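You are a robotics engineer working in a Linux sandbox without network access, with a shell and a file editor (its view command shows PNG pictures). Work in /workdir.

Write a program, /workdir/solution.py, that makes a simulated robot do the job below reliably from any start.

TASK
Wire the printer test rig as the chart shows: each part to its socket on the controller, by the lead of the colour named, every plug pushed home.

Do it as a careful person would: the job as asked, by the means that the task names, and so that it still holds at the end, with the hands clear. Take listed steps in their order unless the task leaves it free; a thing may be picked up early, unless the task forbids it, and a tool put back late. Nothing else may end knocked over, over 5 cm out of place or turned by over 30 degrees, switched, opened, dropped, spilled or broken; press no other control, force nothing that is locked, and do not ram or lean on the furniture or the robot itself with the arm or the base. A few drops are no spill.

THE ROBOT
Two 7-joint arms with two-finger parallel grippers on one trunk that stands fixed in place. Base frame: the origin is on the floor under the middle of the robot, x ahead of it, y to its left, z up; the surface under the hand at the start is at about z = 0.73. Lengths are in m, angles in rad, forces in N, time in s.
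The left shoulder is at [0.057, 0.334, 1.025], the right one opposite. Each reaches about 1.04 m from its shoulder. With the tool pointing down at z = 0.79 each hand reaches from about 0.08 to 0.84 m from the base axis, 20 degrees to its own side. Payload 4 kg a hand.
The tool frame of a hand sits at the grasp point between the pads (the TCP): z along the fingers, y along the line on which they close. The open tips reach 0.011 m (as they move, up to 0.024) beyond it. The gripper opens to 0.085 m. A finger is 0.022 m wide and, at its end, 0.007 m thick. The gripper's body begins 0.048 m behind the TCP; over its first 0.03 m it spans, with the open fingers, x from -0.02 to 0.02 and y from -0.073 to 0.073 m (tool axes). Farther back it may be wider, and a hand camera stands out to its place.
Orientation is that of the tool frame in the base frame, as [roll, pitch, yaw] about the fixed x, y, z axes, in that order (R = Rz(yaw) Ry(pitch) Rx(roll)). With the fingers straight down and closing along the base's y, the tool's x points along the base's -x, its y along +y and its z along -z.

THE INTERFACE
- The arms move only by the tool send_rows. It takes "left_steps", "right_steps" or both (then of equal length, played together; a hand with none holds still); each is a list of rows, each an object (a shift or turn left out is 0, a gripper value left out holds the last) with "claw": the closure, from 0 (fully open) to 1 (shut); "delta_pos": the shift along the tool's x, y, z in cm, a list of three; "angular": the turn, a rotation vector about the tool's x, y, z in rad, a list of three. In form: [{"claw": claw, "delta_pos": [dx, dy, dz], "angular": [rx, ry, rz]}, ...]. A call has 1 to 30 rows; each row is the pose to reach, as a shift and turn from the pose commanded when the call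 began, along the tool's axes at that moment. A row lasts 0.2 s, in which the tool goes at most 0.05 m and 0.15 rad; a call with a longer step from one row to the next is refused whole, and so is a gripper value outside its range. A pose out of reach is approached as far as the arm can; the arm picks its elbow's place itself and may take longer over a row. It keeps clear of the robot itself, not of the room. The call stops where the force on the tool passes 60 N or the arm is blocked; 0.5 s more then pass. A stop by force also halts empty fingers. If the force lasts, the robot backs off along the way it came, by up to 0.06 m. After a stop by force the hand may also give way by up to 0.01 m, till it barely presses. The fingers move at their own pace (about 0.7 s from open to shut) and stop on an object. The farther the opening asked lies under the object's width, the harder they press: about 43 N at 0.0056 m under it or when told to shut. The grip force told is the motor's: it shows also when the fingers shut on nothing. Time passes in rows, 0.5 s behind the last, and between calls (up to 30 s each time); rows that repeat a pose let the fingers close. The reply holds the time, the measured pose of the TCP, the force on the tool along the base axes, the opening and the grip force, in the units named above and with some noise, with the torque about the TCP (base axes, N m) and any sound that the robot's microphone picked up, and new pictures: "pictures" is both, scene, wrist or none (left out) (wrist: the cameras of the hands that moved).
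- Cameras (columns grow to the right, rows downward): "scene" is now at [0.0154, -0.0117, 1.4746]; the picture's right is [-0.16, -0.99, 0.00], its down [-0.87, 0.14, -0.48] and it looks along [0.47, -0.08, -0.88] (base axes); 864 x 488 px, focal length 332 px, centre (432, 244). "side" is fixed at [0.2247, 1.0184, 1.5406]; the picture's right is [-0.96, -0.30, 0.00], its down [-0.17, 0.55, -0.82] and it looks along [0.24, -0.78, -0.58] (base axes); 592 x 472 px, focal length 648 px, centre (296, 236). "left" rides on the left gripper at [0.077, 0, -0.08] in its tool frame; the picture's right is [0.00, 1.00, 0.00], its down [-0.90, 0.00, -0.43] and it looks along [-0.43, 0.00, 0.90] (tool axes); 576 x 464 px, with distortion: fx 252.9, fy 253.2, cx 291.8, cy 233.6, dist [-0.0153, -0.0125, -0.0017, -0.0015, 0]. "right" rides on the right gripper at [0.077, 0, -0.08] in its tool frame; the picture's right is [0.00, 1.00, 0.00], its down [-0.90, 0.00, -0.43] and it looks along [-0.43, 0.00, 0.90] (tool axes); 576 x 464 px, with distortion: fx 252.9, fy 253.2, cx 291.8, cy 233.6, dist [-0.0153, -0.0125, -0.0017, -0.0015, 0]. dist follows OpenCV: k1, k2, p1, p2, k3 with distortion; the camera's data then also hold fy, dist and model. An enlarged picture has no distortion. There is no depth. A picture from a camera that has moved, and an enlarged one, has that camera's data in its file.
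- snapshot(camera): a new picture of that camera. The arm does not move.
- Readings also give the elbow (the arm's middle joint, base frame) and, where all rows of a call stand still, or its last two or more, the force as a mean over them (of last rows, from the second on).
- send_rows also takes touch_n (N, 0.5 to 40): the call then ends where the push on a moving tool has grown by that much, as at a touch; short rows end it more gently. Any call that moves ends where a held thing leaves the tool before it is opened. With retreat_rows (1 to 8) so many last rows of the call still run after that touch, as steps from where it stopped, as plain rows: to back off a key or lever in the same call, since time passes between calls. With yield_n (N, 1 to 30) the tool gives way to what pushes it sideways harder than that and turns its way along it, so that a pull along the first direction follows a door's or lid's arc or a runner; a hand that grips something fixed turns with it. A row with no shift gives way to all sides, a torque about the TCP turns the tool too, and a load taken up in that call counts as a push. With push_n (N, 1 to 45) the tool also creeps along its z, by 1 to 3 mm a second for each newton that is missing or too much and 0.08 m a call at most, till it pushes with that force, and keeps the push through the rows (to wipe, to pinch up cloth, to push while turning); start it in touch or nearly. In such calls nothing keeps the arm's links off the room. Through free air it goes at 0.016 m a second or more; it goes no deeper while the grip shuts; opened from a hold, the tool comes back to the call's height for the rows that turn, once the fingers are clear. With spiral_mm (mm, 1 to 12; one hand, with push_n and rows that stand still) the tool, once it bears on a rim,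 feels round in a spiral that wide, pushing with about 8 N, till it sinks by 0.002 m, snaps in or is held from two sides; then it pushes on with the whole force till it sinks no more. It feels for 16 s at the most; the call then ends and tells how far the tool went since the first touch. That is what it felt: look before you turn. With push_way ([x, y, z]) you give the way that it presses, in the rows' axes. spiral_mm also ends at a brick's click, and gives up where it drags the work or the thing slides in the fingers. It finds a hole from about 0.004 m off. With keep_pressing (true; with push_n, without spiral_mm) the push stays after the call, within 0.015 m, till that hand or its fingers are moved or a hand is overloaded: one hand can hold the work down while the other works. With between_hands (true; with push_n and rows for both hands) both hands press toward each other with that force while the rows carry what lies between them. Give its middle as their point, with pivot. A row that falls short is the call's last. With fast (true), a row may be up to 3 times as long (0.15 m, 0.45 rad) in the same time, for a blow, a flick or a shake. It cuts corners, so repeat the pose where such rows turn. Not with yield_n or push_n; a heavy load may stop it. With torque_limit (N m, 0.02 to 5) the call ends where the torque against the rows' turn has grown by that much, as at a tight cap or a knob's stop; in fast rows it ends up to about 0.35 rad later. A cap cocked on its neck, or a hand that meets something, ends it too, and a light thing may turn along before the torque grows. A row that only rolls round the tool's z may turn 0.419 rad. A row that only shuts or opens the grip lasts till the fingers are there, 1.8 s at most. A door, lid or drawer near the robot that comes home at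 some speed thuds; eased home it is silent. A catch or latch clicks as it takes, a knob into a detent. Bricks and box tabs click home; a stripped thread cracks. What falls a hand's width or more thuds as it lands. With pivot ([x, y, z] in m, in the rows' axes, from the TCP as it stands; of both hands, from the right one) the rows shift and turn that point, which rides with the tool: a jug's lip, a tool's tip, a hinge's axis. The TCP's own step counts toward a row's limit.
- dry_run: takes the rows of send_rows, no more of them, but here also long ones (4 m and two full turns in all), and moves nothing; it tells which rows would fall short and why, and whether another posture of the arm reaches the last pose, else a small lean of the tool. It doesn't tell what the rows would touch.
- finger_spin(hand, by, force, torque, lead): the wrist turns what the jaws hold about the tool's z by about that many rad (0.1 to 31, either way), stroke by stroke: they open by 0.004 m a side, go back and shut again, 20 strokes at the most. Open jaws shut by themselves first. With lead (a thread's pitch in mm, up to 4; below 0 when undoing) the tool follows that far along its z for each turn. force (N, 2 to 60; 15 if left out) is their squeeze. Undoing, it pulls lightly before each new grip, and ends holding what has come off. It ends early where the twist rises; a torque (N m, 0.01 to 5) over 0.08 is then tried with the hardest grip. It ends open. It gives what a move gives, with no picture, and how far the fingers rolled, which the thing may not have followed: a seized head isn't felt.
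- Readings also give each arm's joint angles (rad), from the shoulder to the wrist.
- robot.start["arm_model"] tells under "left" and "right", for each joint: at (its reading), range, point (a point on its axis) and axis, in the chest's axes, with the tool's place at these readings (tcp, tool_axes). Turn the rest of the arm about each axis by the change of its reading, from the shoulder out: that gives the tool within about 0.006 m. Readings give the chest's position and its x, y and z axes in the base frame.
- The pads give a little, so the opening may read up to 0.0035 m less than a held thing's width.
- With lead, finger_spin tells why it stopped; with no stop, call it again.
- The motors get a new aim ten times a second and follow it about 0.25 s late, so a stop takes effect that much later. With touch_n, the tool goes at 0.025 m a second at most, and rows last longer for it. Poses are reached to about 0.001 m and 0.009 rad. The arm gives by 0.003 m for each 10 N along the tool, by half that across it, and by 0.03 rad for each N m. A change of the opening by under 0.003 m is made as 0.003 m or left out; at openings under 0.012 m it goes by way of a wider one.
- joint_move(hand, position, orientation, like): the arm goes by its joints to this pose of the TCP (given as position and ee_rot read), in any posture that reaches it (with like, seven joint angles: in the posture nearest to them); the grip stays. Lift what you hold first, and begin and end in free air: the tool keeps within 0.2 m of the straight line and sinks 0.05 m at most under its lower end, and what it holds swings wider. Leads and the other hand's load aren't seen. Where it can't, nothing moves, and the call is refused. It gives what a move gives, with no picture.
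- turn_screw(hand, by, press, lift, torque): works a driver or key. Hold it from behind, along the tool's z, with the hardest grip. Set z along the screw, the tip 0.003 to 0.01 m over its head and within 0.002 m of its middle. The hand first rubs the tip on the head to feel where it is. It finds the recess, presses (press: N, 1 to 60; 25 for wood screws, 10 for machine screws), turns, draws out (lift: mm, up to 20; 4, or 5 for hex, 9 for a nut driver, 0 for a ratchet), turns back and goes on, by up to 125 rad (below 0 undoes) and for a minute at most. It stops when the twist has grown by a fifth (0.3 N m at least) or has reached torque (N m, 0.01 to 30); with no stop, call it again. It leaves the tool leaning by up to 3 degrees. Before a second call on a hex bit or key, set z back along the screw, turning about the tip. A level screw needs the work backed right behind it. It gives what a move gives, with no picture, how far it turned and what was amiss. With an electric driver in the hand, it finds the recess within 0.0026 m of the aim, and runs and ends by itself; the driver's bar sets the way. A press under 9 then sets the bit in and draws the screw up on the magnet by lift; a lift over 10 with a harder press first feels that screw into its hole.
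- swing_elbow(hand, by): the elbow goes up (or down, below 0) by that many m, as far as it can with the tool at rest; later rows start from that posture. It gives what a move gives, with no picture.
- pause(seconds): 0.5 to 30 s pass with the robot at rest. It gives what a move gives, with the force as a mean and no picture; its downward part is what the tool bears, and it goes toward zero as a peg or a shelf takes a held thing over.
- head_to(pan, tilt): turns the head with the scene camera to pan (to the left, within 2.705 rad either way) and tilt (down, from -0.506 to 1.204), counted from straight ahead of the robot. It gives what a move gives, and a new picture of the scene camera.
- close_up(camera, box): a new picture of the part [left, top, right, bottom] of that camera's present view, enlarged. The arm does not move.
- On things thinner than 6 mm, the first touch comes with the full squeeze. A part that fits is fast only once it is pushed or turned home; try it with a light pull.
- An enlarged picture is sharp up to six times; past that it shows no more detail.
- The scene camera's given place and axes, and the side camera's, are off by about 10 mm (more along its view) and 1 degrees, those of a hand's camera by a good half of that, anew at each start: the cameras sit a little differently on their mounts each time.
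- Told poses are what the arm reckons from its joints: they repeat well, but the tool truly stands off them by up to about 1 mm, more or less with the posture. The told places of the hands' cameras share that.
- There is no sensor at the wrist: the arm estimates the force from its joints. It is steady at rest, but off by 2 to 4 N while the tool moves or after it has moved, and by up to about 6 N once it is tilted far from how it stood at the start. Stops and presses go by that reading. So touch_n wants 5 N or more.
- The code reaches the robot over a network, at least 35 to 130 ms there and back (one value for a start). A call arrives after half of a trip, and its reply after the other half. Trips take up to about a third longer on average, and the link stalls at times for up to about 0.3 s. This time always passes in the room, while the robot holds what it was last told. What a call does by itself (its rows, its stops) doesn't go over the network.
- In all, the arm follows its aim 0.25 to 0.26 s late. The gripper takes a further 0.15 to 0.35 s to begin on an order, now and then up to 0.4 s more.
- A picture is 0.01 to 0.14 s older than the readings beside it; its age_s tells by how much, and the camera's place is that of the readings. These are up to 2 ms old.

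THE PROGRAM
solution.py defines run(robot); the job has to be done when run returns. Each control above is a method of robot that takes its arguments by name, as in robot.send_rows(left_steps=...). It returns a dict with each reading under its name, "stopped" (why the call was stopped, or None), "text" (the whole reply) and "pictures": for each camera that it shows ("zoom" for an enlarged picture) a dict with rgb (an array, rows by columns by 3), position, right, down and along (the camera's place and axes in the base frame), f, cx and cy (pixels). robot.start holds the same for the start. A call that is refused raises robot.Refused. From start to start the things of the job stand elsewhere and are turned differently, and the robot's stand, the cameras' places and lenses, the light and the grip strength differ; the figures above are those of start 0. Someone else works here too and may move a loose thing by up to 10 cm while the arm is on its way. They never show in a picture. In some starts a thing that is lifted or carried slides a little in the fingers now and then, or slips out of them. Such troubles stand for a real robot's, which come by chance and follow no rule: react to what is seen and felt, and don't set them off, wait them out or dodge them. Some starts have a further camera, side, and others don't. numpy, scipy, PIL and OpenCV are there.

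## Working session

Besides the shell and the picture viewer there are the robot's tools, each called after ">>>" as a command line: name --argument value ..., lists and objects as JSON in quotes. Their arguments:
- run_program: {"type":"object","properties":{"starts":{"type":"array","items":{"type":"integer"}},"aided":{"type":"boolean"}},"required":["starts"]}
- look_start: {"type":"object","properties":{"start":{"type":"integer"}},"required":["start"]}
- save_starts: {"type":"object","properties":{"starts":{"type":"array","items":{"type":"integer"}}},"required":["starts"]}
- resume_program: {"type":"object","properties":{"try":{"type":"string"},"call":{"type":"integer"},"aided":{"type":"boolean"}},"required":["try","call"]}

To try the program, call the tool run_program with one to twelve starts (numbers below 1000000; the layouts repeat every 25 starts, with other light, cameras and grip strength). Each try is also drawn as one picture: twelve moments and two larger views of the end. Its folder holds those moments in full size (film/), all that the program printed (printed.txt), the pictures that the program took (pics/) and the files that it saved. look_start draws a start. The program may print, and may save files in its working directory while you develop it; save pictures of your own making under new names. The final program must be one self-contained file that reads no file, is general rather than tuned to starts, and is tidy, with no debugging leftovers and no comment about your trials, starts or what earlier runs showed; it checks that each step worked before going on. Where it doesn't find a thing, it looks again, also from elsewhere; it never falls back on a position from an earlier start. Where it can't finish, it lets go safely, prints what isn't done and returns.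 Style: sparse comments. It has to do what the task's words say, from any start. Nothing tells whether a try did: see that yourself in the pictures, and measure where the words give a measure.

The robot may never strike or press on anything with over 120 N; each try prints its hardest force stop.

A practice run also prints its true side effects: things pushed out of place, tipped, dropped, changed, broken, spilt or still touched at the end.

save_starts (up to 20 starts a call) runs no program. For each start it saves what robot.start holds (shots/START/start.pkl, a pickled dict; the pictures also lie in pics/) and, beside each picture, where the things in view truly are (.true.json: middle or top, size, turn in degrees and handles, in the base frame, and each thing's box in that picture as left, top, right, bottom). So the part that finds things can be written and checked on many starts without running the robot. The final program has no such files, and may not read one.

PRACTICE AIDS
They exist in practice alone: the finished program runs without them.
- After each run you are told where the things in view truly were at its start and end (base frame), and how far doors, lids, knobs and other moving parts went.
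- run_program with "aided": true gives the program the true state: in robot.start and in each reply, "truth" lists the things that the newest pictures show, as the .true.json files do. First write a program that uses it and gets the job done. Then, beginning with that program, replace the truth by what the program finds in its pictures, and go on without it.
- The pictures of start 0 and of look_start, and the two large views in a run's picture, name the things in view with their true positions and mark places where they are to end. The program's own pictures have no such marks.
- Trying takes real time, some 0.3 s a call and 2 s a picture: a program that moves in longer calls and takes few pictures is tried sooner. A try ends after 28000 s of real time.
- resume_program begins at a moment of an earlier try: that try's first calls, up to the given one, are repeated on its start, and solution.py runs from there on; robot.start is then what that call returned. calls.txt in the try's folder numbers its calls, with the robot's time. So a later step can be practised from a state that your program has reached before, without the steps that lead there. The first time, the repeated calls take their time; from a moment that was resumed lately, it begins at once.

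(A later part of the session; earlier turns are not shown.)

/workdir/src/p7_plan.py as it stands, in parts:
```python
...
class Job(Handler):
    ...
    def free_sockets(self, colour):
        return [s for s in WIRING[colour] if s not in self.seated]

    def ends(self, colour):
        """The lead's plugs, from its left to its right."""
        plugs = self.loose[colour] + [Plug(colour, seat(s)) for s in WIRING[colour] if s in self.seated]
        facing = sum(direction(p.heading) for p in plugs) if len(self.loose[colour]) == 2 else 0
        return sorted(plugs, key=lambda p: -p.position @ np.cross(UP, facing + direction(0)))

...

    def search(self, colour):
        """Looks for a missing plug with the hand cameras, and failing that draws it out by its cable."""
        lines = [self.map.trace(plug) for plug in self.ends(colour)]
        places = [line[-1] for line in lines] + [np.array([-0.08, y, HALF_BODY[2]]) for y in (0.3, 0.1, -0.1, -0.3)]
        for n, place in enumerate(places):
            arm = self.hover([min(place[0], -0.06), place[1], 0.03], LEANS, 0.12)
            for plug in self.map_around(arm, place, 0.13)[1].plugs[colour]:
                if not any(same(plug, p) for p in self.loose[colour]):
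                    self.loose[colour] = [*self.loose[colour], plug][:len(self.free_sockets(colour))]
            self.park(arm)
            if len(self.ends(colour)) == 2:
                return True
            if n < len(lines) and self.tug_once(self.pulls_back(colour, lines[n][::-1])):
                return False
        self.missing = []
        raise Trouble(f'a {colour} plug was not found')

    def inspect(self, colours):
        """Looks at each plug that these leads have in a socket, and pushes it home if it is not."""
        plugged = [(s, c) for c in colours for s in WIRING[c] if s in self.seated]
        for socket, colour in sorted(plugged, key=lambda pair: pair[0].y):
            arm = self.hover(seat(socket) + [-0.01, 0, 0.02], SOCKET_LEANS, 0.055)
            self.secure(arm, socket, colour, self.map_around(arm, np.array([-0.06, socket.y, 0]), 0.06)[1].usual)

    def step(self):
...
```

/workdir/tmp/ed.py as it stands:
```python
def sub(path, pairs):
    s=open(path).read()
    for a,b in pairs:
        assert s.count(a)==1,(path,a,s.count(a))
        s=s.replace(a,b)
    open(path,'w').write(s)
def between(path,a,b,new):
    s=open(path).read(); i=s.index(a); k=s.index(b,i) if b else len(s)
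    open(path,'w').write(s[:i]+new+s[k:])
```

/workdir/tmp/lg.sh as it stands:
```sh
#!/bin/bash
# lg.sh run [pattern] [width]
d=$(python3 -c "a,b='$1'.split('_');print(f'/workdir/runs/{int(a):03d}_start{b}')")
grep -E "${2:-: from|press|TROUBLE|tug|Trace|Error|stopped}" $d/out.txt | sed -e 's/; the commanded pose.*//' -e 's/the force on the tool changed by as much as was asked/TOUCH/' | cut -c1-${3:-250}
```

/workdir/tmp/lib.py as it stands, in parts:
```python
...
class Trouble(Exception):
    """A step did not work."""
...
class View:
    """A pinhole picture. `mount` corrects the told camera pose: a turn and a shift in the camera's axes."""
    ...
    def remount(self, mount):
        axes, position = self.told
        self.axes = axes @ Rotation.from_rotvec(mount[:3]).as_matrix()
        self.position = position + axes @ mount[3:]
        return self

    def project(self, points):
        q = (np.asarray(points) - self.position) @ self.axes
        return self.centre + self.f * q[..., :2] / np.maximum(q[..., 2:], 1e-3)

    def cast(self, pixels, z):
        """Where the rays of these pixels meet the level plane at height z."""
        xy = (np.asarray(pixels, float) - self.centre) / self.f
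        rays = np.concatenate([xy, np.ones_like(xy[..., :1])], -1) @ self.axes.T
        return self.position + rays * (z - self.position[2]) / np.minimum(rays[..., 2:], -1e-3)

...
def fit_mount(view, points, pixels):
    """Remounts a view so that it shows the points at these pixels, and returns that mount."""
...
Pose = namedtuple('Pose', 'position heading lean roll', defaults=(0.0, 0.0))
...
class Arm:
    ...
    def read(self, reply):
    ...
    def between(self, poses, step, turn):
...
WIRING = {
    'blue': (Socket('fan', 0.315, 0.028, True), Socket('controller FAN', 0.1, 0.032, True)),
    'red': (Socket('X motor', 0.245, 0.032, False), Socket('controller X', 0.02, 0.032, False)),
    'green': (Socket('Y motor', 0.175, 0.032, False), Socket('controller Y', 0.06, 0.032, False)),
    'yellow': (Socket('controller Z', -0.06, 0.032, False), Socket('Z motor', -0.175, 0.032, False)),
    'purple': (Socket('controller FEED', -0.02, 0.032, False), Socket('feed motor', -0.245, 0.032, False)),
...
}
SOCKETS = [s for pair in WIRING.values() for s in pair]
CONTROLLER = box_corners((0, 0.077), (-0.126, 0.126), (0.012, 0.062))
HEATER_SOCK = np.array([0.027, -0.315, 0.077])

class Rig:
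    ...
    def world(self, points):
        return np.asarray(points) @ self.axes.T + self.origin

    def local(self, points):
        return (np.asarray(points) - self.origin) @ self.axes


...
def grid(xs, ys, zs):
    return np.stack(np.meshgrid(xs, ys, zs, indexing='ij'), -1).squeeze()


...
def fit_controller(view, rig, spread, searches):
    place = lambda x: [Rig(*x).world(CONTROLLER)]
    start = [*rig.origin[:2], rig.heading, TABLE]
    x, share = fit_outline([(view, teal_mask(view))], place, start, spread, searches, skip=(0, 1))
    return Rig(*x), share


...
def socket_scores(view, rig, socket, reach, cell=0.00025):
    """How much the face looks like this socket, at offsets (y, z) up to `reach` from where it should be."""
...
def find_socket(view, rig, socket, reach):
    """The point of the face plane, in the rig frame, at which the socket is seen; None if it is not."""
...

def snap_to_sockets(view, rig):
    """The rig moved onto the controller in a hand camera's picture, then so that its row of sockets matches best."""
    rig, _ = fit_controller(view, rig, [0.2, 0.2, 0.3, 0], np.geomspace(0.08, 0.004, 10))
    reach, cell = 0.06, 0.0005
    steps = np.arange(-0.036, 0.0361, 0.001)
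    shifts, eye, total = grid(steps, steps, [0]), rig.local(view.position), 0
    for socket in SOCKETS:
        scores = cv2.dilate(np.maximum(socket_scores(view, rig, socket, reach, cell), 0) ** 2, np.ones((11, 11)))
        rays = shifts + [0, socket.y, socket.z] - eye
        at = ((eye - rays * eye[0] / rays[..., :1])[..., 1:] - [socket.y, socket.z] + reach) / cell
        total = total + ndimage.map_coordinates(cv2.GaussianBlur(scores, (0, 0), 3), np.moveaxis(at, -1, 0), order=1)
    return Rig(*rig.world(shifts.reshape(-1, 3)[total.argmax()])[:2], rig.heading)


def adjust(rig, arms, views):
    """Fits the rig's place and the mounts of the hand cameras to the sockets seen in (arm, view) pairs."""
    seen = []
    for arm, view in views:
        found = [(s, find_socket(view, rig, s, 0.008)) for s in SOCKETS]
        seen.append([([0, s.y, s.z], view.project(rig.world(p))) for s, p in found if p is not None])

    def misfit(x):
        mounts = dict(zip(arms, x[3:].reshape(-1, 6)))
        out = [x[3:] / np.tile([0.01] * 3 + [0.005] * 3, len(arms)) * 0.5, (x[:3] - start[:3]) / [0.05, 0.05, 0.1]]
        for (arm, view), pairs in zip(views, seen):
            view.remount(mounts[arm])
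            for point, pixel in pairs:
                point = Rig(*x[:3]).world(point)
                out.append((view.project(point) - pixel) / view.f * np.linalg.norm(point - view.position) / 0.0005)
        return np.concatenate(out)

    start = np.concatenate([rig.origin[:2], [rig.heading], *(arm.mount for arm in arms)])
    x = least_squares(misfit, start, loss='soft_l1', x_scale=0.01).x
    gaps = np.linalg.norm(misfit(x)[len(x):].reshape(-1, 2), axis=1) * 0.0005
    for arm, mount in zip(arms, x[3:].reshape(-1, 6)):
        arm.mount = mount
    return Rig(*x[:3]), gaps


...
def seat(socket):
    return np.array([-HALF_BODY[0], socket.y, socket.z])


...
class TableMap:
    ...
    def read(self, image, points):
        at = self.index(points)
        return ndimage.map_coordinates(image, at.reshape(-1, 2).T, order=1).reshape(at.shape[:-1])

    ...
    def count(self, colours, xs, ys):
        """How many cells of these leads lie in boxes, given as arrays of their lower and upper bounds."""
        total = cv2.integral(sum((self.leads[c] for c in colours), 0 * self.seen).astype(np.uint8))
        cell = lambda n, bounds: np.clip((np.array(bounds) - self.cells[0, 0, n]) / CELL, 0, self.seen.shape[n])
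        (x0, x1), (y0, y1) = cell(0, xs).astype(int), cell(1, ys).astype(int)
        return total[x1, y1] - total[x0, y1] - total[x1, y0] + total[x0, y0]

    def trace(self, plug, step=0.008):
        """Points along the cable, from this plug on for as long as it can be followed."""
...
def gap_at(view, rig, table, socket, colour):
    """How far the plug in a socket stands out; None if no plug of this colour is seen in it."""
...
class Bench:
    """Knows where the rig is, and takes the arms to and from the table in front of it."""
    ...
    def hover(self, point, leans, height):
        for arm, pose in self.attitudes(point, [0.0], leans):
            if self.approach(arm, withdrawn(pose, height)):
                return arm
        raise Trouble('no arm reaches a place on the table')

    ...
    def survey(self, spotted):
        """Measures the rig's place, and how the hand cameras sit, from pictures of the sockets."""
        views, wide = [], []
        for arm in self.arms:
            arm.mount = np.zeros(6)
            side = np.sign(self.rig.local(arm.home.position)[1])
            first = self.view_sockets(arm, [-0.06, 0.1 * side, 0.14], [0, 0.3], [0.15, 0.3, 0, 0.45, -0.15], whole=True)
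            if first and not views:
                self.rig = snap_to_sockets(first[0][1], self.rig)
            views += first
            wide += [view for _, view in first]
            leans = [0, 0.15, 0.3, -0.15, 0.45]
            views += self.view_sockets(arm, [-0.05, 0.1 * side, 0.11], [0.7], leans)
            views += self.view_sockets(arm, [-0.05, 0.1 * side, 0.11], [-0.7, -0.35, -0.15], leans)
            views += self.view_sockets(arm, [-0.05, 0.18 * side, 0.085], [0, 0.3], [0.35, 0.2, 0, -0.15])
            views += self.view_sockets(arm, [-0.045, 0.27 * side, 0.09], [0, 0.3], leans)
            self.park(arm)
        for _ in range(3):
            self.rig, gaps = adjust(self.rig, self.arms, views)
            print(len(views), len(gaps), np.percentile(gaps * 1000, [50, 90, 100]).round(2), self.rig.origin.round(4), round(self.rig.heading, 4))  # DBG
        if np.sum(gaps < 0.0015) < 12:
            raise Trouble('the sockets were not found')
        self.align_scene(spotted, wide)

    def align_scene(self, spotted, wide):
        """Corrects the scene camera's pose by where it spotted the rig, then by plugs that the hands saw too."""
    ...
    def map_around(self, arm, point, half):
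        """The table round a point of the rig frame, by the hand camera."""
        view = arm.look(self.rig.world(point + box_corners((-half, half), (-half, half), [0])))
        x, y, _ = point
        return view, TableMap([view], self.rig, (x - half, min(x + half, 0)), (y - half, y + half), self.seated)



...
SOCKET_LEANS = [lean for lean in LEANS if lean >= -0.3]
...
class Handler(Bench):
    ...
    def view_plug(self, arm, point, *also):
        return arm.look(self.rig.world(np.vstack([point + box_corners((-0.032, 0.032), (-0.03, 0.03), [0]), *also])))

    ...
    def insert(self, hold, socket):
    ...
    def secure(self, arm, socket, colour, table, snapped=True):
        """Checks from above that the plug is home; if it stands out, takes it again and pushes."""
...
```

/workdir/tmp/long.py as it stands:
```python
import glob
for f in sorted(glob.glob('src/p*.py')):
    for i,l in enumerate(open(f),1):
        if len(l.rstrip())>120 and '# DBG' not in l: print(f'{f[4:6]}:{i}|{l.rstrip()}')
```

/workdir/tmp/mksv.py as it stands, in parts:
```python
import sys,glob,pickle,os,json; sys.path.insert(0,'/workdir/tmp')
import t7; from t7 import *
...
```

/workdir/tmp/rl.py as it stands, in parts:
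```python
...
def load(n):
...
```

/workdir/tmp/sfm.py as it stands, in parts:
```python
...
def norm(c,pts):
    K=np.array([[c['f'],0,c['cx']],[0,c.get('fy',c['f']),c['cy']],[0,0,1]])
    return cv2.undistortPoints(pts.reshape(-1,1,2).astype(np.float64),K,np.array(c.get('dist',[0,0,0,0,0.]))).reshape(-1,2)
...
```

```bash
cd /workdir; cat > tmp/x.py <<'EOF'
import sys; sys.path.insert(0,'/workdir/tmp')
from ed import *
between('src/p3_rig.py','def snap_to_sockets(view, rig):','def adjust(','''def snap_to_sockets(view, rig):
    """The rig as a hand camera shows it: moved onto the controller, then so that its row of sockets matches best."""
    rig, _ = fit_controller(view, rig, [0.2, 0.2, 0.3, 0], np.geomspace(0.08, 0.004, 10))
    reach, cell = 0.06, 0.0005
    steps = np.arange(-0.036, 0.0361, 0.0015)
    shifts, eye, total = grid(steps, steps, steps).reshape(-1, 3), rig.local(view.position), 0
    for socket, hole in zip(SOCKETS, HOLES):
        scores = cv2.dilate(np.maximum(socket_scores(view, rig, socket, reach, cell), 0) ** 2, np.ones((11, 11)))
        rays = shifts + hole - eye
        at = ((eye - rays * eye[0] / rays[:, :1] - hole)[:, 1:] + reach) / cell
        total = total + ndimage.map_coordinates(cv2.GaussianBlur(scores, (0, 0), 3), at.T, order=1)
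    x, y, z = rig.world(shifts[np.argmax(total - 200 * shifts[:, 2] ** 2)])
    return Rig(x, y, rig.heading, z)


''')
between('src/p3_rig.py','def adjust(','    def misfit(x):','''def adjust(rig, arms, views, reach):
    """Fits the rig's place and the mounts of the hand cameras to the sockets seen in (arm, view) pairs.

    Returns the rig, and for each arm the number of sightings that agree with it.
    """
    seen = []
    for arm, view in views:
        found = [(hole, find_socket(view, rig, s, reach)) for s, hole in zip(SOCKETS, HOLES)]
        seen.append([(hole, view.project(rig.world(p))) for hole, p in found if p is not None])

''')
sub('src/p3_rig.py',[('''SOCKETS = [s for pair in WIRING.values() for s in pair]
''','''SOCKETS = [s for pair in WIRING.values() for s in pair]
HOLES = np.array([[0, s.y, s.z] for s in SOCKETS])
'''),('''    for arm, mount in zip(arms, x[3:].reshape(-1, 6)):
        arm.mount = mount
    return Rig(*x[:3]), gaps
''','''    owners = [arm for (arm, _), pairs in zip(views, seen) for _ in pairs]
    for arm, mount in zip(arms, x[3:].reshape(-1, 6)):
        arm.mount = mount
    return Rig(*x[:3]), [sum(gap < 0.0015 for gap, owner in zip(gaps, owners) if owner is arm) for arm in arms]
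''')])
between('src/p5_bench.py','''            if first and not views:''','''            leans = [0, 0.15''','''            for _, view in first:
                shown = snap_to_sockets(view, self.rig)
                if not views:
                    self.rig = Rig(*shown.origin[:2], shown.heading)
                arm.mount = fit_mount(view, self.rig.world(HOLES), view.project(shown.world(HOLES)))
                wide.append(view)
            views += first
''')
between('src/p5_bench.py','''        for _ in range(3):
            self.rig, gaps''','''        self.align_scene(spotted, wide)''','''        for reach in (0.012, 0.012, 0.008, 0.008):
            self.rig, agreeing = adjust(self.rig, self.arms, views, reach)
            print('survey', agreeing, self.rig.origin.round(4), round(self.rig.heading, 4))  # DBG
        if min(agreeing) < 8:
            raise Trouble('the sockets were not found')
''')
EOF
python3 tmp/x.py; bash tmp/build.sh; cat > tmp/sv.py <<'EOF'
import sys,pickle,time; sys.path.insert(0,'/workdir/tmp')
from lib import *
import lib
S=pickle.load(open('/workdir/tmp/sv.pkl','rb'))
class A:
    def __init__(s,n): s.side=n; s.mount=np.zeros(6); s.home=Pose(np.array([0.4,0.5 if n=='left' else -0.5,1]),0); s.sign=1
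def trial(c,errs,d):
    b=Bench.__new__(Bench); b.arms=[A('left'),A('right')]; b.rig=Rig(*(np.array(c['first'])+d)); b.park=lambda a:None; b.align_scene=lambda *a:None
    Q={'left':[],'right':[]}; T=[]
    for side,p in c['views']:
        k=side=='right'; v=View(dict(p,rgb=cv2.imdecode(p['rgb'],1)),c['mounts'][k]); true=(v.axes,v.position)
        if errs is not None:
            ax=v.axes@Rotation.from_rotvec(errs[k][:3]).as_matrix().T; v.told=ax,v.position-ax@errs[k][3:]
        Q[side].append(v); T.append((v,true))
    b.view_sockets=lambda arm,*a,**k:[(arm,Q[arm.side].pop(0).remount(arm.mount))]
    log=[]; lib.print=lambda *a,**k:log.append(a[1])
    try: b.survey(None); ok=''
    except Trouble: ok='TROUBLE'
    ref=Rig(*c['rig']); worst=0
    for v,(ax,pos) in T:
        w=View.__new__(View); w.__dict__.update(v.__dict__); w.axes,w.position=ax,pos
        pt=ref.world([-0.03,ref.local(pos)[1],0.02]); worst=max(worst,np.linalg.norm(v.cast(w.project(pt),pt[2])-pt))
    return ok,[[int(x) for x in l] for l in log],worst*1000,np.linalg.norm(b.rig.origin-ref.origin)*1000,b
if __name__=='__main__':
    k=float(sys.argv[1]); rng=np.random.default_rng(int(sys.argv[2])); part=int(sys.argv[3]); out=[]
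    for run,c in list(S.items())[part::2]:
        if run=='23_181' and k: continue
        errs=k*rng.normal(size=(2,6))*[.008,.008,.008,.004,.004,.0075] if k else None
        ok,log,worst,dr,b=trial(c,errs,np.zeros(3)); out.append((min(log[-1]),worst,dr))
        if ok or worst>1.2 or dr>1.2 or min(log[-1])<14: print(run,ok,log,round(worst,1),round(dr,1),np.round((errs if k else np.array([a.mount for a in b.arms]))*1000).astype(int).tolist(),flush=True)
    print('n',len(out),'least',sorted(o[0] for o in out),'median err',np.median([o[1] for o in out]).round(2))
EOF
cd tmp; time (python3 sv.py 0 0 0 & python3 sv.py 0 0 1; wait)
```

```text
19_1  [[19, 20], [19, 20], [19, 20], [19, 20]] 8.9 0.8 [[-1, -3, 2, 1, 2, -1], [13, 5, 4, 3, -3, 10]]
23_181  [[21, 21], [24, 21], [24, 21], [24, 21]] 10.6 0.6 [[-4, 8, 15, -6, 2, 14], [-7, 1, 9, 1, 6, -9]]
n 15 least [19, 20, 20, 21, 22, 22, 22, 23, 23, 23, 23, 23, 23, 24, 24] median err 0.0
n 15 least [17, 19, 19, 19, 21, 21, 21, 21, 22, 22, 22, 23, 23, 23, 23] median err 0.0
real	0m32.342s
user	1m2.666s
sys	0m0.726s
```

```bash
cd /workdir/tmp; head -3 ../runs/019_start1/out.txt | cut -c1-100; python3 - <<'EOF'
from sv import *
for run in ('19_1','23_181'):
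    ok,log,w,dr,b=trial(S[run],None,np.zeros(3)); S[run]['mounts']=[a.mount for a in b.arms]; S[run]['rig']=(*b.rig.origin[:2],b.rig.heading)
pickle.dump(S,open('sv.pkl','wb'))
EOF
sed -i "s/        if run=='23_181' and k: continue//" sv.py; for a in "1.5 1" "1.5 2" "2.2 3"; do echo == $a; (python3 sv.py $a 0 & python3 sv.py ${a}0 1; wait) | cut -c1-190; done
```

```text
10 22 [0.22 0.44 0.56] [0.6103 0.0313 0.73  ] -3.1395
10 22 [0.17 0.39 0.58] [0.6104 0.0311 0.73  ] -3.1389
10 39 [0.27 0.56 1.23] [0.6102 0.0304 0.73  ] -3.1415
== 1.5 1
== 1.5 2
== 2.2 3Traceback (most recent call last):
  File "/workdir/tmp/sv.py", line 29, in <module>
    ok,log,worst,dr,b=trial(c,errs,np.zeros(3)); out.append((min(log[-1]),worst,dr))
                      ~~~~~^^^^^^^^^^^^^^^^^^^^
  File "/workdir/tmp/sv.py", line 13, in trial
    ax=v.axes@Rotation.from_rotvec(errs[k][:3]).as_matrix().T; v.told=ax,v.position-ax@errs[k][3:]
              ~~~~~~~~~~~~~~~~~~~~^^^^^^^^^^^^^
  File "scipy/spatial/transform/_rotation.pyx", line 1280, in scipy.spatial.transform._rotation.Rotation.from_rotvec
ValueError: Expected `rot_vec` to have shape (3,) or (N, 3), got (0, 2, 6)
Traceback (most recent call last):
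  File "/workdir/tmp/sv.py", line 29, in <module>
    ok,log,worst,dr,b=trial(c,errs,np.zeros(3)); out.append((min(log[-1]),worst,dr))
                      ~~~~~^^^^^^^^^^^^^^^^^^^^
  File "/workdir/tmp/sv.py", line 13, in trial
    ax=v.axes@Rotation.from_rotvec(errs[k][:3]).as_matrix().T; v.told=ax,v.position-ax@errs[k][3:]
              ~~~~~~~~~~~~~~~~~~~~^^^^^^^^^^^^^
  File "scipy/spatial/transform/_rotation.pyx", line 1280, in scipy.spatial.transform._rotation.Rotation.from_rotvec
ValueError: Expected `rot_vec` to have shape (3,) or (N, 3), got (0, 2, 6)
Traceback (most recent call last):
  File "/workdir/tmp/sv.py", line 29, in <module>
    ok,log,worst,dr,b=trial(c,errs,np.zeros(3)); out.append((min(log[-1]),worst,dr))
                      ~~~~~^^^^^^^^^^^^^^^^^^^^
  File "/workdir/tmp/sv.py", line 13, in trial
    ax=v.axes@Rotation.from_rotvec(errs[k][:3]).as_matrix().T; v.told=ax,v.position-ax@errs[k][3:]
              ~~~~~~~~~~~~~~~~~~~~^^^^^^^^^^^^^
  File "scipy/spatial/transform/_rotation.pyx", line 1280, in scipy.spatial.transform._rotation.Rotation.from_rotvec
ValueError: Expected `rot_vec` to have shape (3,) or (N, 3), got (0, 2, 6)
Traceback (most recent call last):
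  File "/workdir/tmp/sv.py", line 29, in <module>
    ok,log,worst,dr,b=trial(c,errs,np.zeros(3)); out.append((min(log[-1]),worst,dr))
                      ~~~~~^^^^^^^^^^^^^^^^^^^^
  File "/workdir/tmp/sv.py", line 13, in trial
    ax=v.axes@Rotation.from_rotvec(errs[k][:3]).as_matrix().T; v.told=ax,v.position-ax@errs[k][3:]
              ~~~~~~~~~~~~~~~~~~~~^^^^^^^^^^^^^
  File "scipy/spatial/transform/_rotation.pyx", line 1280, in scipy.spatial.transform._rotation.Rotation.from_rotvec
ValueError: Expected `rot_vec` to have shape (3,) or (N, 3), got (0, 2, 6)
Traceback (most recent call last):
  File "/workdir/tmp/sv.py", line 29, in <module>
    ok,log,worst,dr,b=trial(c,errs,np.zeros(3)); out.append((min(log[-1]),worst,dr))
                      ~~~~~^^^^^^^^^^^^^^^^^^^^
  File "/workdir/tmp/sv.py", line 13, in trial
    ax=v.axes@Rotation.from_rotvec(errs[k][:3]).as_matrix().T; v.told=ax,v.position-ax@errs[k][3:]
              ~~~~~~~~~~~~~~~~~~~~^^^^^^^^^^^^^
  File "scipy/spatial/transform/_rotation.pyx", line 1280, in scipy.spatial.transform._rotation.Rotation.from_rotvec
ValueError: Expected `rot_vec` to have shape (3,) or (N, 3), got (0, 2, 6)
Traceback (most recent call last):
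  File "/workdir/tmp/sv.py", line 29, in <module>
    ok,log,worst,dr,b=trial(c,errs,np.zeros(3)); out.append((min(log[-1]),worst,dr))
                      ~~~~~^^^^^^^^^^^^^^^^^^^^
  File "/workdir/tmp/sv.py", line 13, in trial
    ax=v.axes@Rotation.from_rotvec(errs[k][:3]).as_matrix().T; v.told=ax,v.position-ax@errs[k][3:]
              ~~~~~~~~~~~~~~~~~~~~^^^^^^^^^^^^^
  File "scipy/spatial/transform/_rotation.pyx", line 1280, in scipy.spatial.transform._rotation.Rotation.from_rotvec
ValueError: Expected `rot_vec` to have shape (3,) or (N, 3), got (0, 2, 6)
```

```bash
cd /workdir/tmp; sed -i "s/k=side=='right'/k=int(side=='right')/" sv.py; for a in "1.5 1" "1.5 2" "2.2 3"; do echo == $a; (python3 sv.py $a 0 & python3 sv.py ${a}0 1; wait) 2>&1 | cut -c1-190 | head -14; done
```

```text
== 1.5 1
n 15 least [19, 20, 21, 21, 22, 22, 22, 23, 23, 23, 23, 23, 23, 24, 24] median err 0.07
n 15 least [17, 19, 19, 19, 21, 21, 21, 21, 22, 22, 22, 23, 23, 23, 23] median err 0.06
== 1.5 2
n 15 least [17, 19, 19, 19, 21, 21, 21, 21, 22, 22, 22, 23, 23, 23, 23] median err 0.06
n 15 least [19, 20, 21, 21, 22, 22, 22, 23, 23, 23, 23, 23, 23, 24, 24] median err 0.06
== 2.2 3
n 15 least [19, 20, 21, 21, 22, 22, 22, 23, 23, 23, 23, 23, 23, 24, 24] median err 0.07
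n 15 least [17, 19, 19, 19, 21, 21, 21, 21, 22, 22, 22, 23, 23, 23, 23] median err 0.07
```

```bash
cd /workdir; cat > tmp/x.py <<'EOF'
import sys; sys.path.insert(0,'/workdir/tmp')
from ed import *
sub('src/p7_plan.py',[('''        """Looks for a missing plug with the hand cameras, and failing that draws it out by its cable."""
        lines = [self.map.trace(plug) for plug in self.ends(colour)]
''','''        """Looks for a missing plug with the hand cameras, and failing that draws it out by its cable.

        Returns whether both plugs are known with nothing moved.
        """
        for socket in self.free_sockets(colour):
            arm, table = self.hover_at(socket)
            if gap_at(self.view_plug(arm, seat(socket)), self.rig, table, socket, colour) is not None:
                self.seated.add(socket)
                self.secure(arm, socket, colour, table)
                return False
        lines = [self.map.trace(plug) for plug in self.ends(colour)]
'''),
('''    def search(self, colour):''','''    def hover_at(self, socket):
        """Brings a hand over a socket. Returns its arm, and the table's colour as its camera shows it."""
        arm = self.hover(seat(socket) + [-0.01, 0, 0.02], SOCKET_LEANS, 0.055)
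        return arm, self.map_around(arm, np.array([-0.06, socket.y, 0]), 0.06)[1].usual

    def search(self, colour):'''),
('''            arm = self.hover(seat(socket) + [-0.01, 0, 0.02], SOCKET_LEANS, 0.055)
            self.secure(arm, socket, colour, self.map_around(arm, np.array([-0.06, socket.y, 0]), 0.06)[1].usual)
''','''            arm, table = self.hover_at(socket)
            self.secure(arm, socket, colour, table)
''')])
EOF
python3 tmp/x.py; bash tmp/build.sh; python3 tmp/long.py; for r in 23_101 23_154; do tmp/lg.sh $r 'TROUBLE|tug|Trace|press False' 110; done; python3 tmp/st.py 23 | grep -v 181 | cut -c1-150; cat > tmp/low.py <<'EOF'
import re,glob,sys
for d in sorted(glob.glob(f'/workdir/runs/0{sys.argv[1]}_*')):
    T=open(d+'/out.txt').read(); g=[(float(a),float(c)) for a,b,c in re.findall(r'  gap .*? (-?\d+\.\d) (-?\d+\.\d) (\d\.\d\d)',T)]
    lu=re.findall(r'line up .*? seen (\w+) .* share (\S+)',T); pk=[float(x) for x in re.findall(r'  pick .* score (\S+) room',T)]; gr=[float(x) for x in re.findall(r'grip open .* score (\S+) dh',T)]
    F=[max([float(x) for x in re.findall(r'-?\d+\.\d/(-?\d+)',l)] or [0]) for l in T.split('\n') if l.startswith('  press')]
    print(d.split('start')[1],'gap max',max(a for a,c in g),'share',min(c for a,c in g),'| unseen',sum(a=='False' for a,b in lu),'lu',min(float(b) for a,b in lu),'| pick',min(pk),'grip',min(gr),'| F',max(F),'fails',T.count('press False'),'|',re.findall(r'survey (.*?\])',T)[-1:], T.count('TROUBLE'))
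EOF
python3 tmp/low.py 23 | sed 's/np.int64//g'
```

```text
  tug [-0.158  0.259  0.007] 2.8 [-0.049  0.01   0.   ] 0.0 [0.     0.0002 0.006 ]
TROUBLE a cable was not gripped call 71 
TROUBLE there is no room beside the orange plug call 87 
  tug [-0.275  0.124  0.007] -2.58 [-0.047 -0.016  0.   ] 0.0029 [ 0.0003 -0.0004 -0.0005]
101 gap max 0.2 share 0.83 | unseen 0 lu 0.79 | pick 0.92 grip 0.55 | F 23.0 fails 0 | [] 1
128 gap max 1.5 share 0.84 | unseen 0 lu 0.78 | pick 0.92 grip 0.56 | F 41.0 fails 0 | [] 0
154 gap max 1.5 share 0.81 | unseen 0 lu 0.73 | pick 0.9 grip 0.57 | F 25.0 fails 0 | [] 1
181 gap max 10.0 share 0.37 | unseen 4 lu 0.46 | pick 0.88 grip 0.4 | F 44.0 fails 11 | [] 24
207 gap max 0.8 share 0.79 | unseen 0 lu 0.73 | pick 0.91 grip 0.73 | F 35.0 fails 0 | [] 0
235 gap max 0.7 share 0.76 | unseen 0 lu 0.77 | pick 0.9 grip 0.68 | F 21.0 fails 0 | [] 0
261 gap max 1.5 share 0.77 | unseen 0 lu 0.77 | pick 0.9 grip 0.66 | F 25.0 fails 0 | [] 0
277 gap max 0.0 share 0.81 | unseen 1 lu 0.7 | pick 0.91 grip 0.56 | F 27.0 fails 0 | [] 0
```

>>> run_program --starts '[181,300,326,378,430,483,509,535]'

```text
start 181: the program ran to its end; ended at 997 s after 641 calls; force stops 0; side effects: none; picture: runs/024_start181/film.png
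truly, at the start (base frame, m): blue test lead middle [0.485, -0.153, 0.734]; blue lead plug middle [0.572, -0.082, 0.737], turned -68.0 degrees; blue lead plug middle [0.584, -0.165, 0.738], turned -71.0 degrees; red test lead middle [0.478, 0.018, 0.733]; red lead plug middle [0.581, 0.049, 0.737], turned -94.0 degrees; red lead plug middle [0.575, -0.027, 0.737], turned -94.0 degrees; green test lead middle [0.405, 0.328, 0.733]; green lead plug middle [0.512, 0.319, 0.737], turned -115.0 degrees; green lead plug middle [0.479, 0.251, 0.737], turned -115.0 degrees; yellow test lead middle [0.437, -0.31, 0.733]; yellow lead plug middle [0.543, -0.324, 0.737], turned -118.0 degrees; yellow lead plug middle [0.507, -0.391, 0.737], turned -118.0 degrees; purple test lead middle [0.497, -0.228, 0.734]; purple lead plug middle [0.598, -0.197, 0.737], turned -95.0 degrees; purple lead plug middle [0.595, -0.272, 0.737], turned -94.0 degrees; orange test lead middle [0.452, 0.197, 0.733]
truly, at the end (base frame, m): blue test lead middle [0.601, 0.18, 0.754]; blue lead plug middle [0.677, 0.07, 0.762], turned -91.0 degrees; blue lead plug middle [0.678, 0.285, 0.758], turned -90.0 degrees; red test lead middle [0.599, 0.103, 0.745]; red lead plug middle [0.679, 0.215, 0.762], turned -90.0 degrees; red lead plug middle [0.679, -0.01, 0.762], turned -90.0 degrees; green test lead middle [0.594, 0.084, 0.751]; green lead plug middle [0.679, 0.03, 0.762], turned -90.0 degrees; green lead plug middle [0.679, 0.145, 0.762], turned -90.0 degrees; yellow test lead middle [0.595, -0.154, 0.752]; yellow lead plug middle [0.679, -0.205, 0.762], turned -91.0 degrees; yellow lead plug middle [0.679, -0.09, 0.762], turned -89.0 degrees; purple test lead middle [0.602, -0.16, 0.749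]; purple lead plug middle [0.679, -0.275, 0.762], turned -90.0 degrees; purple lead plug middle [0.679, -0.05, 0.762], turned -90.0 degrees; orange test lead middle [0.601, -0.239, 0.754]
seated 12 proud 0 setbacks 0 steps 19

start 300: the program ran to its end; ended at 908 s after 596 calls; force stops 0; side effects: none; picture: runs/024_start300/film.png
truly, at the start (base frame, m): blue test lead middle [0.53, -0.053, 0.733]; blue lead plug middle [0.629, -0.017, 0.737], turned -91.0 degrees; blue lead plug middle [0.627, -0.093, 0.737], turned -91.0 degrees; red test lead middle [0.476, 0.11, 0.733]; red lead plug middle [0.582, 0.128, 0.737], turned -101.0 degrees; red lead plug middle [0.567, 0.053, 0.737], turned -101.0 degrees; green test lead middle [0.426, 0.314, 0.733]; green lead plug middle [0.507, 0.384, 0.737], turned -70.0 degrees; green lead plug middle [0.533, 0.313, 0.737], turned -70.0 degrees; yellow test lead middle [0.516, -0.3, 0.733]; yellow lead plug middle [0.62, -0.275, 0.737], turned -97.0 degrees; yellow lead plug middle [0.61, -0.351, 0.737], turned -97.0 degrees; purple test lead middle [0.5, -0.185, 0.733]; purple lead plug middle [0.603, -0.158, 0.737], turned -97.0 degrees; purple lead plug middle [0.595, -0.234, 0.737], turned -97.0 degrees; orange test lead middle [0.437, 0.224, 0.733]
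truly, at the end (base frame, m): blue test lead middle [0.603, 0.227, 0.755]; blue lead plug middle [0.677, 0.12, 0.762], turned -91.0 degrees; blue lead plug middle [0.678, 0.335, 0.758], turned -90.0 degrees; red test lead middle [0.599, 0.152, 0.745]; red lead plug middle [0.68, 0.264, 0.762], turned -90.0 degrees; red lead plug middle [0.679, 0.04, 0.762], turned -90.0 degrees; green test lead middle [0.594, 0.134, 0.75]; green lead plug middle [0.68, 0.08, 0.762], turned -90.0 degrees; green lead plug middle [0.679, 0.194, 0.762], turned -90.0 degrees; yellow test lead middle [0.597, -0.098, 0.748]; yellow lead plug middle [0.679, -0.155, 0.762], turned -91.0 degrees; yellow lead plug middle [0.679, -0.04, 0.762], turned -90.0 degrees; purple test lead middle [0.6, -0.113, 0.744]; purple lead plug middle [0.679, 0.0, 0.762], turned -90.0 degrees; purple lead plug middle [0.679, -0.225, 0.762], turned -90.0 degrees; orange test lead middle [0.601, -0.187, 0.755]
seated 12 proud 0 setbacks 0 steps 17

start 326: the program ran to its end; ended at 1140 s after 729 calls; force stops 0; side effects: none; picture: runs/024_start326/film.png
truly, at the start (base frame, m): blue test lead middle [0.813, 0.081, 0.733]; blue lead plug middle [0.708, 0.076, 0.737], turned 72.0 degrees; blue lead plug middle [0.732, 0.148, 0.737], turned 72.0 degrees; red test lead middle [0.805, 0.012, 0.735]; red lead plug middle [0.747, -0.078, 0.737], turned 126.0 degrees; red lead plug middle [0.702, -0.017, 0.737], turned 126.0 degrees; green test lead middle [0.807, -0.346, 0.733]; green lead plug middle [0.704, -0.316, 0.737], turned 53.0 degrees; green lead plug middle [0.749, -0.255, 0.737], turned 53.0 degrees; yellow test lead middle [0.865, 0.31, 0.733]; yellow lead plug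 middle [0.782, 0.244, 0.737], turned 107.0 degrees; yellow lead plug middle [0.759, 0.317, 0.737], turned 107.0 degrees; purple test lead middle [0.784, 0.277, 0.74]; purple lead plug middle [0.693, 0.222, 0.737], turned 99.0 degrees; purple lead plug middle [0.681, 0.297, 0.737], turned 99.0 degrees; orange test lead middle [0.779, -0.188, 0.733]
truly, at the end (base frame, m): blue test lead middle [0.697, -0.177, 0.755]; blue lead plug middle [0.622, -0.07, 0.762], turned 90.0 degrees; blue lead plug middle [0.622, -0.285, 0.758], turned 90.0 degrees; red test lead middle [0.702, -0.103, 0.745]; red lead plug middle [0.621, -0.215, 0.762], turned 90.0 degrees; red lead plug middle [0.621, 0.01, 0.762], turned 89.0 degrees; green test lead middle [0.706, -0.084, 0.75]; green lead plug middle [0.621, -0.03, 0.762], turned 90.0 degrees; green lead plug middle [0.621, -0.145, 0.762], turned 91.0 degrees; yellow test lead middle [0.703, 0.147, 0.748]; yellow lead plug middle [0.621, 0.205, 0.762], turned 89.0 degrees; yellow lead plug middle [0.621, 0.09, 0.762], turned 90.0 degrees; purple test lead middle [0.7, 0.164, 0.746]; purple lead plug middle [0.621, 0.05, 0.762], turned 90.0 degrees; purple lead plug middle [0.621, 0.275, 0.762], turned 89.0 degrees; orange test lead middle [0.7, 0.238, 0.755]
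seated 12 proud 0 setbacks 0 steps 22

start 378: the program ran to its end; ended at 1336 s after 830 calls; force stops 0; side effects: none; picture: runs/024_start378/film.png
truly, at the start (base frame, m): blue test lead middle [0.772, 0.075, 0.735]; blue lead plug middle [0.674, 0.096, 0.737], turned 55.0 degrees; blue lead plug middle [0.71, 0.163, 0.737], turned 56.0 degrees; red test lead middle [0.761, -0.012, 0.734]; red lead plug middle [0.645, -0.024, 0.737], turned 80.0 degrees; red lead plug middle [0.681, 0.04, 0.738], turned 85.0 degrees; green test lead middle [0.709, -0.34, 0.733]; green lead plug middle [0.603, -0.33, 0.737], turned 64.0 degrees; green lead plug middle [0.637, -0.261, 0.737], turned 64.0 degrees; yellow test lead middle [0.757, 0.428, 0.733]; yellow lead plug middle [0.651, 0.425, 0.737], turned 71.0 degrees; yellow lead plug middle [0.676, 0.497, 0.737], turned 71.0 degrees; purple test lead middle [0.836, 0.242, 0.733]; purple lead plug middle [0.733, 0.214, 0.737], turned 84.0 degrees; purple lead plug middle [0.74, 0.289, 0.737], turned 84.0 degrees; orange test lead middle [0.787, -0.164, 0.733]
truly, at the end (base frame, m): blue test lead middle [0.647, -0.128, 0.755]; blue lead plug middle [0.572, -0.02, 0.762], turned 89.0 degrees; blue lead plug middle [0.572, -0.235, 0.758], turned 90.0 degrees; red test lead middle [0.651, -0.053, 0.744]; red lead plug middle [0.571, -0.165, 0.762], turned 90.0 degrees; red lead plug middle [0.571, 0.06, 0.762], turned 88.0 degrees; green test lead middle [0.656, -0.034, 0.749]; green lead plug middle [0.571, 0.02, 0.762], turned 90.0 degrees; green lead plug middle [0.571, -0.095, 0.762], turned 90.0 degrees; yellow test lead middle [0.653, 0.199, 0.748]; yellow lead plug middle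 [0.571, 0.255, 0.762], turned 90.0 degrees; yellow lead plug middle [0.571, 0.14, 0.762], turned 90.0 degrees; purple test lead middle [0.651, 0.213, 0.744]; purple lead plug middle [0.571, 0.1, 0.762], turned 91.0 degrees; purple lead plug middle [0.571, 0.325, 0.762], turned 90.0 degrees; orange test lead middle [0.649, 0.29, 0.754]
seated 12 proud 0 setbacks 1 steps 26

start 430: the program ran to its end; ended at 1009 s after 634 calls; force stops 0; side effects: none; picture: runs/024_start430/film.png
truly, at the start (base frame, m): blue test lead middle [0.52, -0.145, 0.733]; blue lead plug middle [0.609, -0.09, 0.737], turned -79.0 degrees; blue lead plug middle [0.623, -0.165, 0.737], turned -79.0 degrees; red test lead middle [0.523, -0.001, 0.734]; red lead plug middle [0.633, 0.012, 0.737], turned -101.0 degrees; red lead plug middle [0.61, -0.049, 0.737], turned -94.0 degrees; green test lead middle [0.514, 0.333, 0.733]; green lead plug middle [0.621, 0.336, 0.737], turned -109.0 degrees; green lead plug middle [0.596, 0.264, 0.737], turned -109.0 degrees; yellow test lead middle [0.518, -0.46, 0.733]; yellow lead plug middle [0.585, -0.376, 0.737], turned -60.0 degrees; yellow lead plug middle [0.623, -0.442, 0.737], turned -60.0 degrees; purple test lead middle [0.45, -0.182, 0.734]; purple lead plug middle [0.548, -0.139, 0.737], turned -87.0 degrees; purple lead plug middle [0.551, -0.215, 0.737], turned -88.0 degrees; orange test lead middle [0.499, 0.083, 0.733]
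truly, at the end (base frame, m): blue test lead middle [0.602, 0.128, 0.755]; blue lead plug middle [0.676, 0.02, 0.762], turned -91.0 degrees; blue lead plug middle [0.678, 0.235, 0.758], turned -90.0 degrees; red test lead middle [0.599, 0.052, 0.745]; red lead plug middle [0.68, 0.165, 0.762], turned -90.0 degrees; red lead plug middle [0.679, -0.06, 0.762], turned -90.0 degrees; green test lead middle [0.594, 0.034, 0.75]; green lead plug middle [0.679, -0.02, 0.762], turned -90.0 degrees; green lead plug middle [0.679, 0.094, 0.762], turned -90.0 degrees; yellow test lead middle [0.597, -0.199, 0.748]; yellow lead plug middle [0.679, -0.255, 0.762], turned -90.0 degrees; yellow lead plug middle [0.679, -0.14, 0.762], turned -90.0 degrees; purple test lead middle [0.599, -0.213, 0.744]; purple lead plug middle [0.679, -0.1, 0.762], turned -89.0 degrees; purple lead plug middle [0.679, -0.325, 0.762], turned -92.0 degrees; orange test lead middle [0.601, -0.287, 0.755]
seated 12 proud 0 setbacks 0 steps 19

start 483: the program ran to its end; ended at 1045 s after 643 calls; force stops 0; side effects: none; picture: runs/024_start483/film.png
truly, at the start (base frame, m): blue test lead middle [0.525, -0.141, 0.733]; blue lead plug middle [0.627, -0.115, 0.737], turned -96.0 degrees; blue lead plug middle [0.618, -0.19, 0.737], turned -96.0 degrees; red test lead middle [0.495, -0.017, 0.733]; red lead plug middle [0.599, 0.008, 0.737], turned -98.0 degrees; red lead plug middle [0.589, -0.068, 0.737], turned -97.0 degrees; green test lead middle [0.436, 0.297, 0.733]; green lead plug middle [0.542, 0.31, 0.737], turned -103.0 degrees; green lead plug middle [0.524, 0.236, 0.737], turned -103.0 degrees; yellow test lead middle [0.413, -0.366, 0.733]; yellow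 lead plug middle [0.52, -0.363, 0.737], turned -109.0 degrees; yellow lead plug middle [0.494, -0.435, 0.737], turned -109.0 degrees; purple test lead middle [0.44, -0.189, 0.734]; purple lead plug middle [0.538, -0.147, 0.737], turned -88.0 degrees; purple lead plug middle [0.541, -0.223, 0.737], turned -88.0 degrees; orange test lead middle [0.51, 0.081, 0.733]
truly, at the end (base frame, m): blue test lead middle [0.603, 0.127, 0.754]; blue lead plug middle [0.678, 0.02, 0.762], turned -90.0 degrees; blue lead plug middle [0.678, 0.235, 0.758], turned -90.0 degrees; red test lead middle [0.599, 0.052, 0.745]; red lead plug middle [0.679, 0.164, 0.762], turned -90.0 degrees; red lead plug middle [0.679, -0.06, 0.762], turned -91.0 degrees; green test lead middle [0.594, 0.034, 0.75]; green lead plug middle [0.679, -0.02, 0.762], turned -90.0 degrees; green lead plug middle [0.679, 0.094, 0.762], turned -90.0 degrees; yellow test lead middle [0.596, -0.199, 0.747]; yellow lead plug middle [0.679, -0.255, 0.762], turned -91.0 degrees; yellow lead plug middle [0.679, -0.14, 0.762], turned -89.0 degrees; purple test lead middle [0.599, -0.213, 0.744]; purple lead plug middle [0.679, -0.1, 0.762], turned -90.0 degrees; purple lead plug middle [0.679, -0.325, 0.762], turned -90.0 degrees; orange test lead middle [0.6, -0.288, 0.754]
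seated 12 proud 0 setbacks 0 steps 19

start 509: the program ran to its end; ended at 1071 s after 696 calls; force stops 0; side effects: none; picture: runs/024_start509/film.png
truly, at the start (base frame, m): blue test lead middle [0.803, 0.085, 0.733]; blue lead plug middle [0.702, 0.058, 0.737], turned 84.0 degrees; blue lead plug middle [0.71, 0.134, 0.737], turned 84.0 degrees; red test lead middle [0.833, -0.017, 0.733]; red lead plug middle [0.74, -0.069, 0.737], turned 98.0 degrees; red lead plug middle [0.729, 0.006, 0.737], turned 98.0 degrees; green test lead middle [0.87, -0.275, 0.733]; green lead plug middle [0.771, -0.314, 0.737], turned 91.0 degrees; green lead plug middle [0.77, -0.238, 0.737], turned 91.0 degrees; yellow test lead middle [0.824, 0.367, 0.733]; yellow lead plug middle [0.731, 0.33, 0.737], turned 90.0 degrees; yellow lead plug middle [0.717, 0.392, 0.737], turned 91.0 degrees; purple test lead middle [0.814, 0.262, 0.733]; purple lead plug middle [0.731, 0.193, 0.737], turned 110.0 degrees; purple lead plug middle [0.709, 0.264, 0.737], turned 110.0 degrees; orange test lead middle [0.816, -0.168, 0.733]
truly, at the end (base frame, m): blue test lead middle [0.697, -0.178, 0.755]; blue lead plug middle [0.622, -0.07, 0.762], turned 89.0 degrees; blue lead plug middle [0.622, -0.285, 0.758], turned 90.0 degrees; red test lead middle [0.701, -0.103, 0.745]; red lead plug middle [0.621, -0.215, 0.762], turned 90.0 degrees; red lead plug middle [0.621, 0.01, 0.762], turned 89.0 degrees; green test lead middle [0.706, -0.084, 0.75]; green lead plug middle [0.621, -0.03, 0.762], turned 90.0 degrees; green lead plug middle [0.621, -0.145, 0.762], turned 90.0 degrees; yellow test lead middle [0.703, 0.148, 0.748]; yellow lead plug middle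 [0.621, 0.205, 0.762], turned 89.0 degrees; yellow lead plug middle [0.621, 0.09, 0.762], turned 90.0 degrees; purple test lead middle [0.701, 0.163, 0.745]; purple lead plug middle [0.621, 0.05, 0.762], turned 90.0 degrees; purple lead plug middle [0.621, 0.275, 0.762], turned 89.0 degrees; orange test lead middle [0.7, 0.237, 0.755]
seated 12 proud 0 setbacks 0 steps 21

start 535: the program ran to its end; ended at 1073 s after 691 calls; force stops 0; side effects: none; picture: runs/024_start535/film.png
truly, at the start (base frame, m): blue test lead middle [0.794, 0.127, 0.733]; blue lead plug middle [0.698, 0.086, 0.737], turned 92.0 degrees; blue lead plug middle [0.695, 0.162, 0.737], turned 92.0 degrees; red test lead middle [0.817, -0.08, 0.733]; red lead plug middle [0.71, -0.087, 0.737], turned 73.0 degrees; red lead plug middle [0.732, -0.014, 0.737], turned 73.0 degrees; green test lead middle [0.859, -0.241, 0.733]; green lead plug middle [0.781, -0.314, 0.737], turned 113.0 degrees; green lead plug middle [0.752, -0.244, 0.737], turned 113.0 degrees; yellow test lead middle [0.844, 0.408, 0.733]; yellow lead plug middle [0.755, 0.348, 0.737], turned 103.0 degrees; yellow lead plug middle [0.738, 0.422, 0.737], turned 103.0 degrees; purple test lead middle [0.804, 0.221, 0.733]; purple lead plug middle [0.698, 0.209, 0.737], turned 75.0 degrees; purple lead plug middle [0.718, 0.283, 0.737], turned 75.0 degrees; orange test lead middle [0.785, -0.181, 0.733]
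truly, at the end (base frame, m): blue test lead middle [0.698, -0.178, 0.755]; blue lead plug middle [0.622, -0.07, 0.762], turned 90.0 degrees; blue lead plug middle [0.622, -0.285, 0.758], turned 90.0 degrees; red test lead middle [0.701, -0.102, 0.745]; red lead plug middle [0.621, -0.215, 0.762], turned 91.0 degrees; red lead plug middle [0.621, 0.01, 0.762], turned 89.0 degrees; green test lead middle [0.705, -0.084, 0.748]; green lead plug middle [0.621, -0.03, 0.762], turned 89.0 degrees; green lead plug middle [0.621, -0.145, 0.762], turned 91.0 degrees; yellow test lead middle [0.703, 0.148, 0.748]; yellow lead plug middle [0.621, 0.205, 0.762], turned 90.0 degrees; yellow lead plug middle [0.621, 0.09, 0.762], turned 90.0 degrees; purple test lead middle [0.701, 0.163, 0.744]; purple lead plug middle [0.621, 0.05, 0.762], turned 90.0 degrees; purple lead plug middle [0.621, 0.275, 0.762], turned 89.0 degrees; orange test lead middle [0.696, 0.238, 0.755]
seated 12 proud 0 setbacks 0 steps 21
```

```bash
cd /workdir; python3 tmp/low.py 24 | sed 's/np.int64//g'; tmp/lg.sh 24_378 ': from|TROUBLE|tug' 75 | sed -e 's/ cost.*//' -e 's/controller /c/' -e 's/  */ /g' | tr '\n' ';'; python3 -c "
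import cv2; a=cv2.imread('runs/024_start378/film.png'); print(a.shape); h=a.shape[0]; cv2.imwrite('tmp/a.png',a[int(h*0.55):])"
```

```text
181 gap max 1.5 share 0.77 | unseen 0 lu 0.77 | pick 0.89 grip 0.6 | F 23.0 fails 0 | ['[(22), (20)]'] 0
300 gap max 0.2 share 0.77 | unseen 0 lu 0.74 | pick 0.89 grip 0.64 | F 23.0 fails 0 | ['[(21), (21)]'] 0
326 gap max 1.2 share 0.79 | unseen 0 lu 0.8 | pick 0.66 grip 0.67 | F 23.0 fails 0 | ['[(22), (21)]'] 0
378 gap max 2.1 share 0.06 | unseen 0 lu 0.75 | pick 0.88 grip 0.51 | F 23.0 fails 0 | ['[(22), (23)]'] 1
430 gap max 2.0 share 0.83 | unseen 0 lu 0.75 | pick 0.92 grip 0.66 | F 25.0 fails 0 | ['[(24), (23)]'] 0
483 gap max 0.7 share 0.82 | unseen 0 lu 0.76 | pick 0.91 grip 0.68 | F 25.0 fails 0 | ['[(24), (25)]'] 0
509 gap max 0.9 share 0.8 | unseen 0 lu 0.79 | pick 0.89 grip 0.65 | F 24.0 fails 0 | ['[(22), (21)]'] 0
535 gap max 1.0 share 0.59 | unseen 0 lu 0.73 | pick 0.92 grip 0.55 | F 27.0 fails 0 | ['[(21), (21)]'] 0
orange: from [-0.121 0.244] to [-0.17 0.285];orange: from [-0.148 0.173] to [-0.19 0.195];red: from [-0.124 0.039] to cX;red: from [-0.084 0.102] to X motor;green: from [-0.077 0.34 ] to [-0.09 0.36];blue: from [-0.069 0.056] to cFAN;blue: from [-0.144 -0.078] to [-0.09 -0.045];blue: from [-0.086 -0.044] to fan;purple: from [-0.183 -0.209] to feed motor;purple: from [-0.153 -0.131] to cFEED;yellow: from [-0.096 -0.345] to Z motor;yellow: from [-0.118 -0.383] to cZ;orange: from [-0.188 0.194] to [-0.17 0.045];orange: from [-0.168 0.046] to [-0.15 0. ];orange: from [-0.184 0.2 ] to [-0.19 0.06];orange: from [-0.156 0.001] to cHEAT;TROUBLE the orange plug is not where it was seen call 498 ; tug [-0.209 -0.002 0.007] -2.98 [-0.05 -0.005 0. ] 0.0023 [-0.0007 -; tug [-0.25 -0.004 0.007] -2.98 [-0.05 -0.005 0.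 ] 0.0023 [-0. ; tug [-0.302 0.001 0.007] 2.94 [-0.05 0.006 0. ] 0.0023 [ 0.0003 -0;orange: from [-0.295 -0.008] to [-0.15 -0.03];orange: from [-0.148 -0.029] to cHEAT;orange: from [-0.188 0.061] to [-0.15 0.03];orange: from [-0.146 0.034] to heater;green: from [-0.087 0.356] to Y motor;green: from [-0.063 0.367] to cY;(1000, 1280, 3)
```

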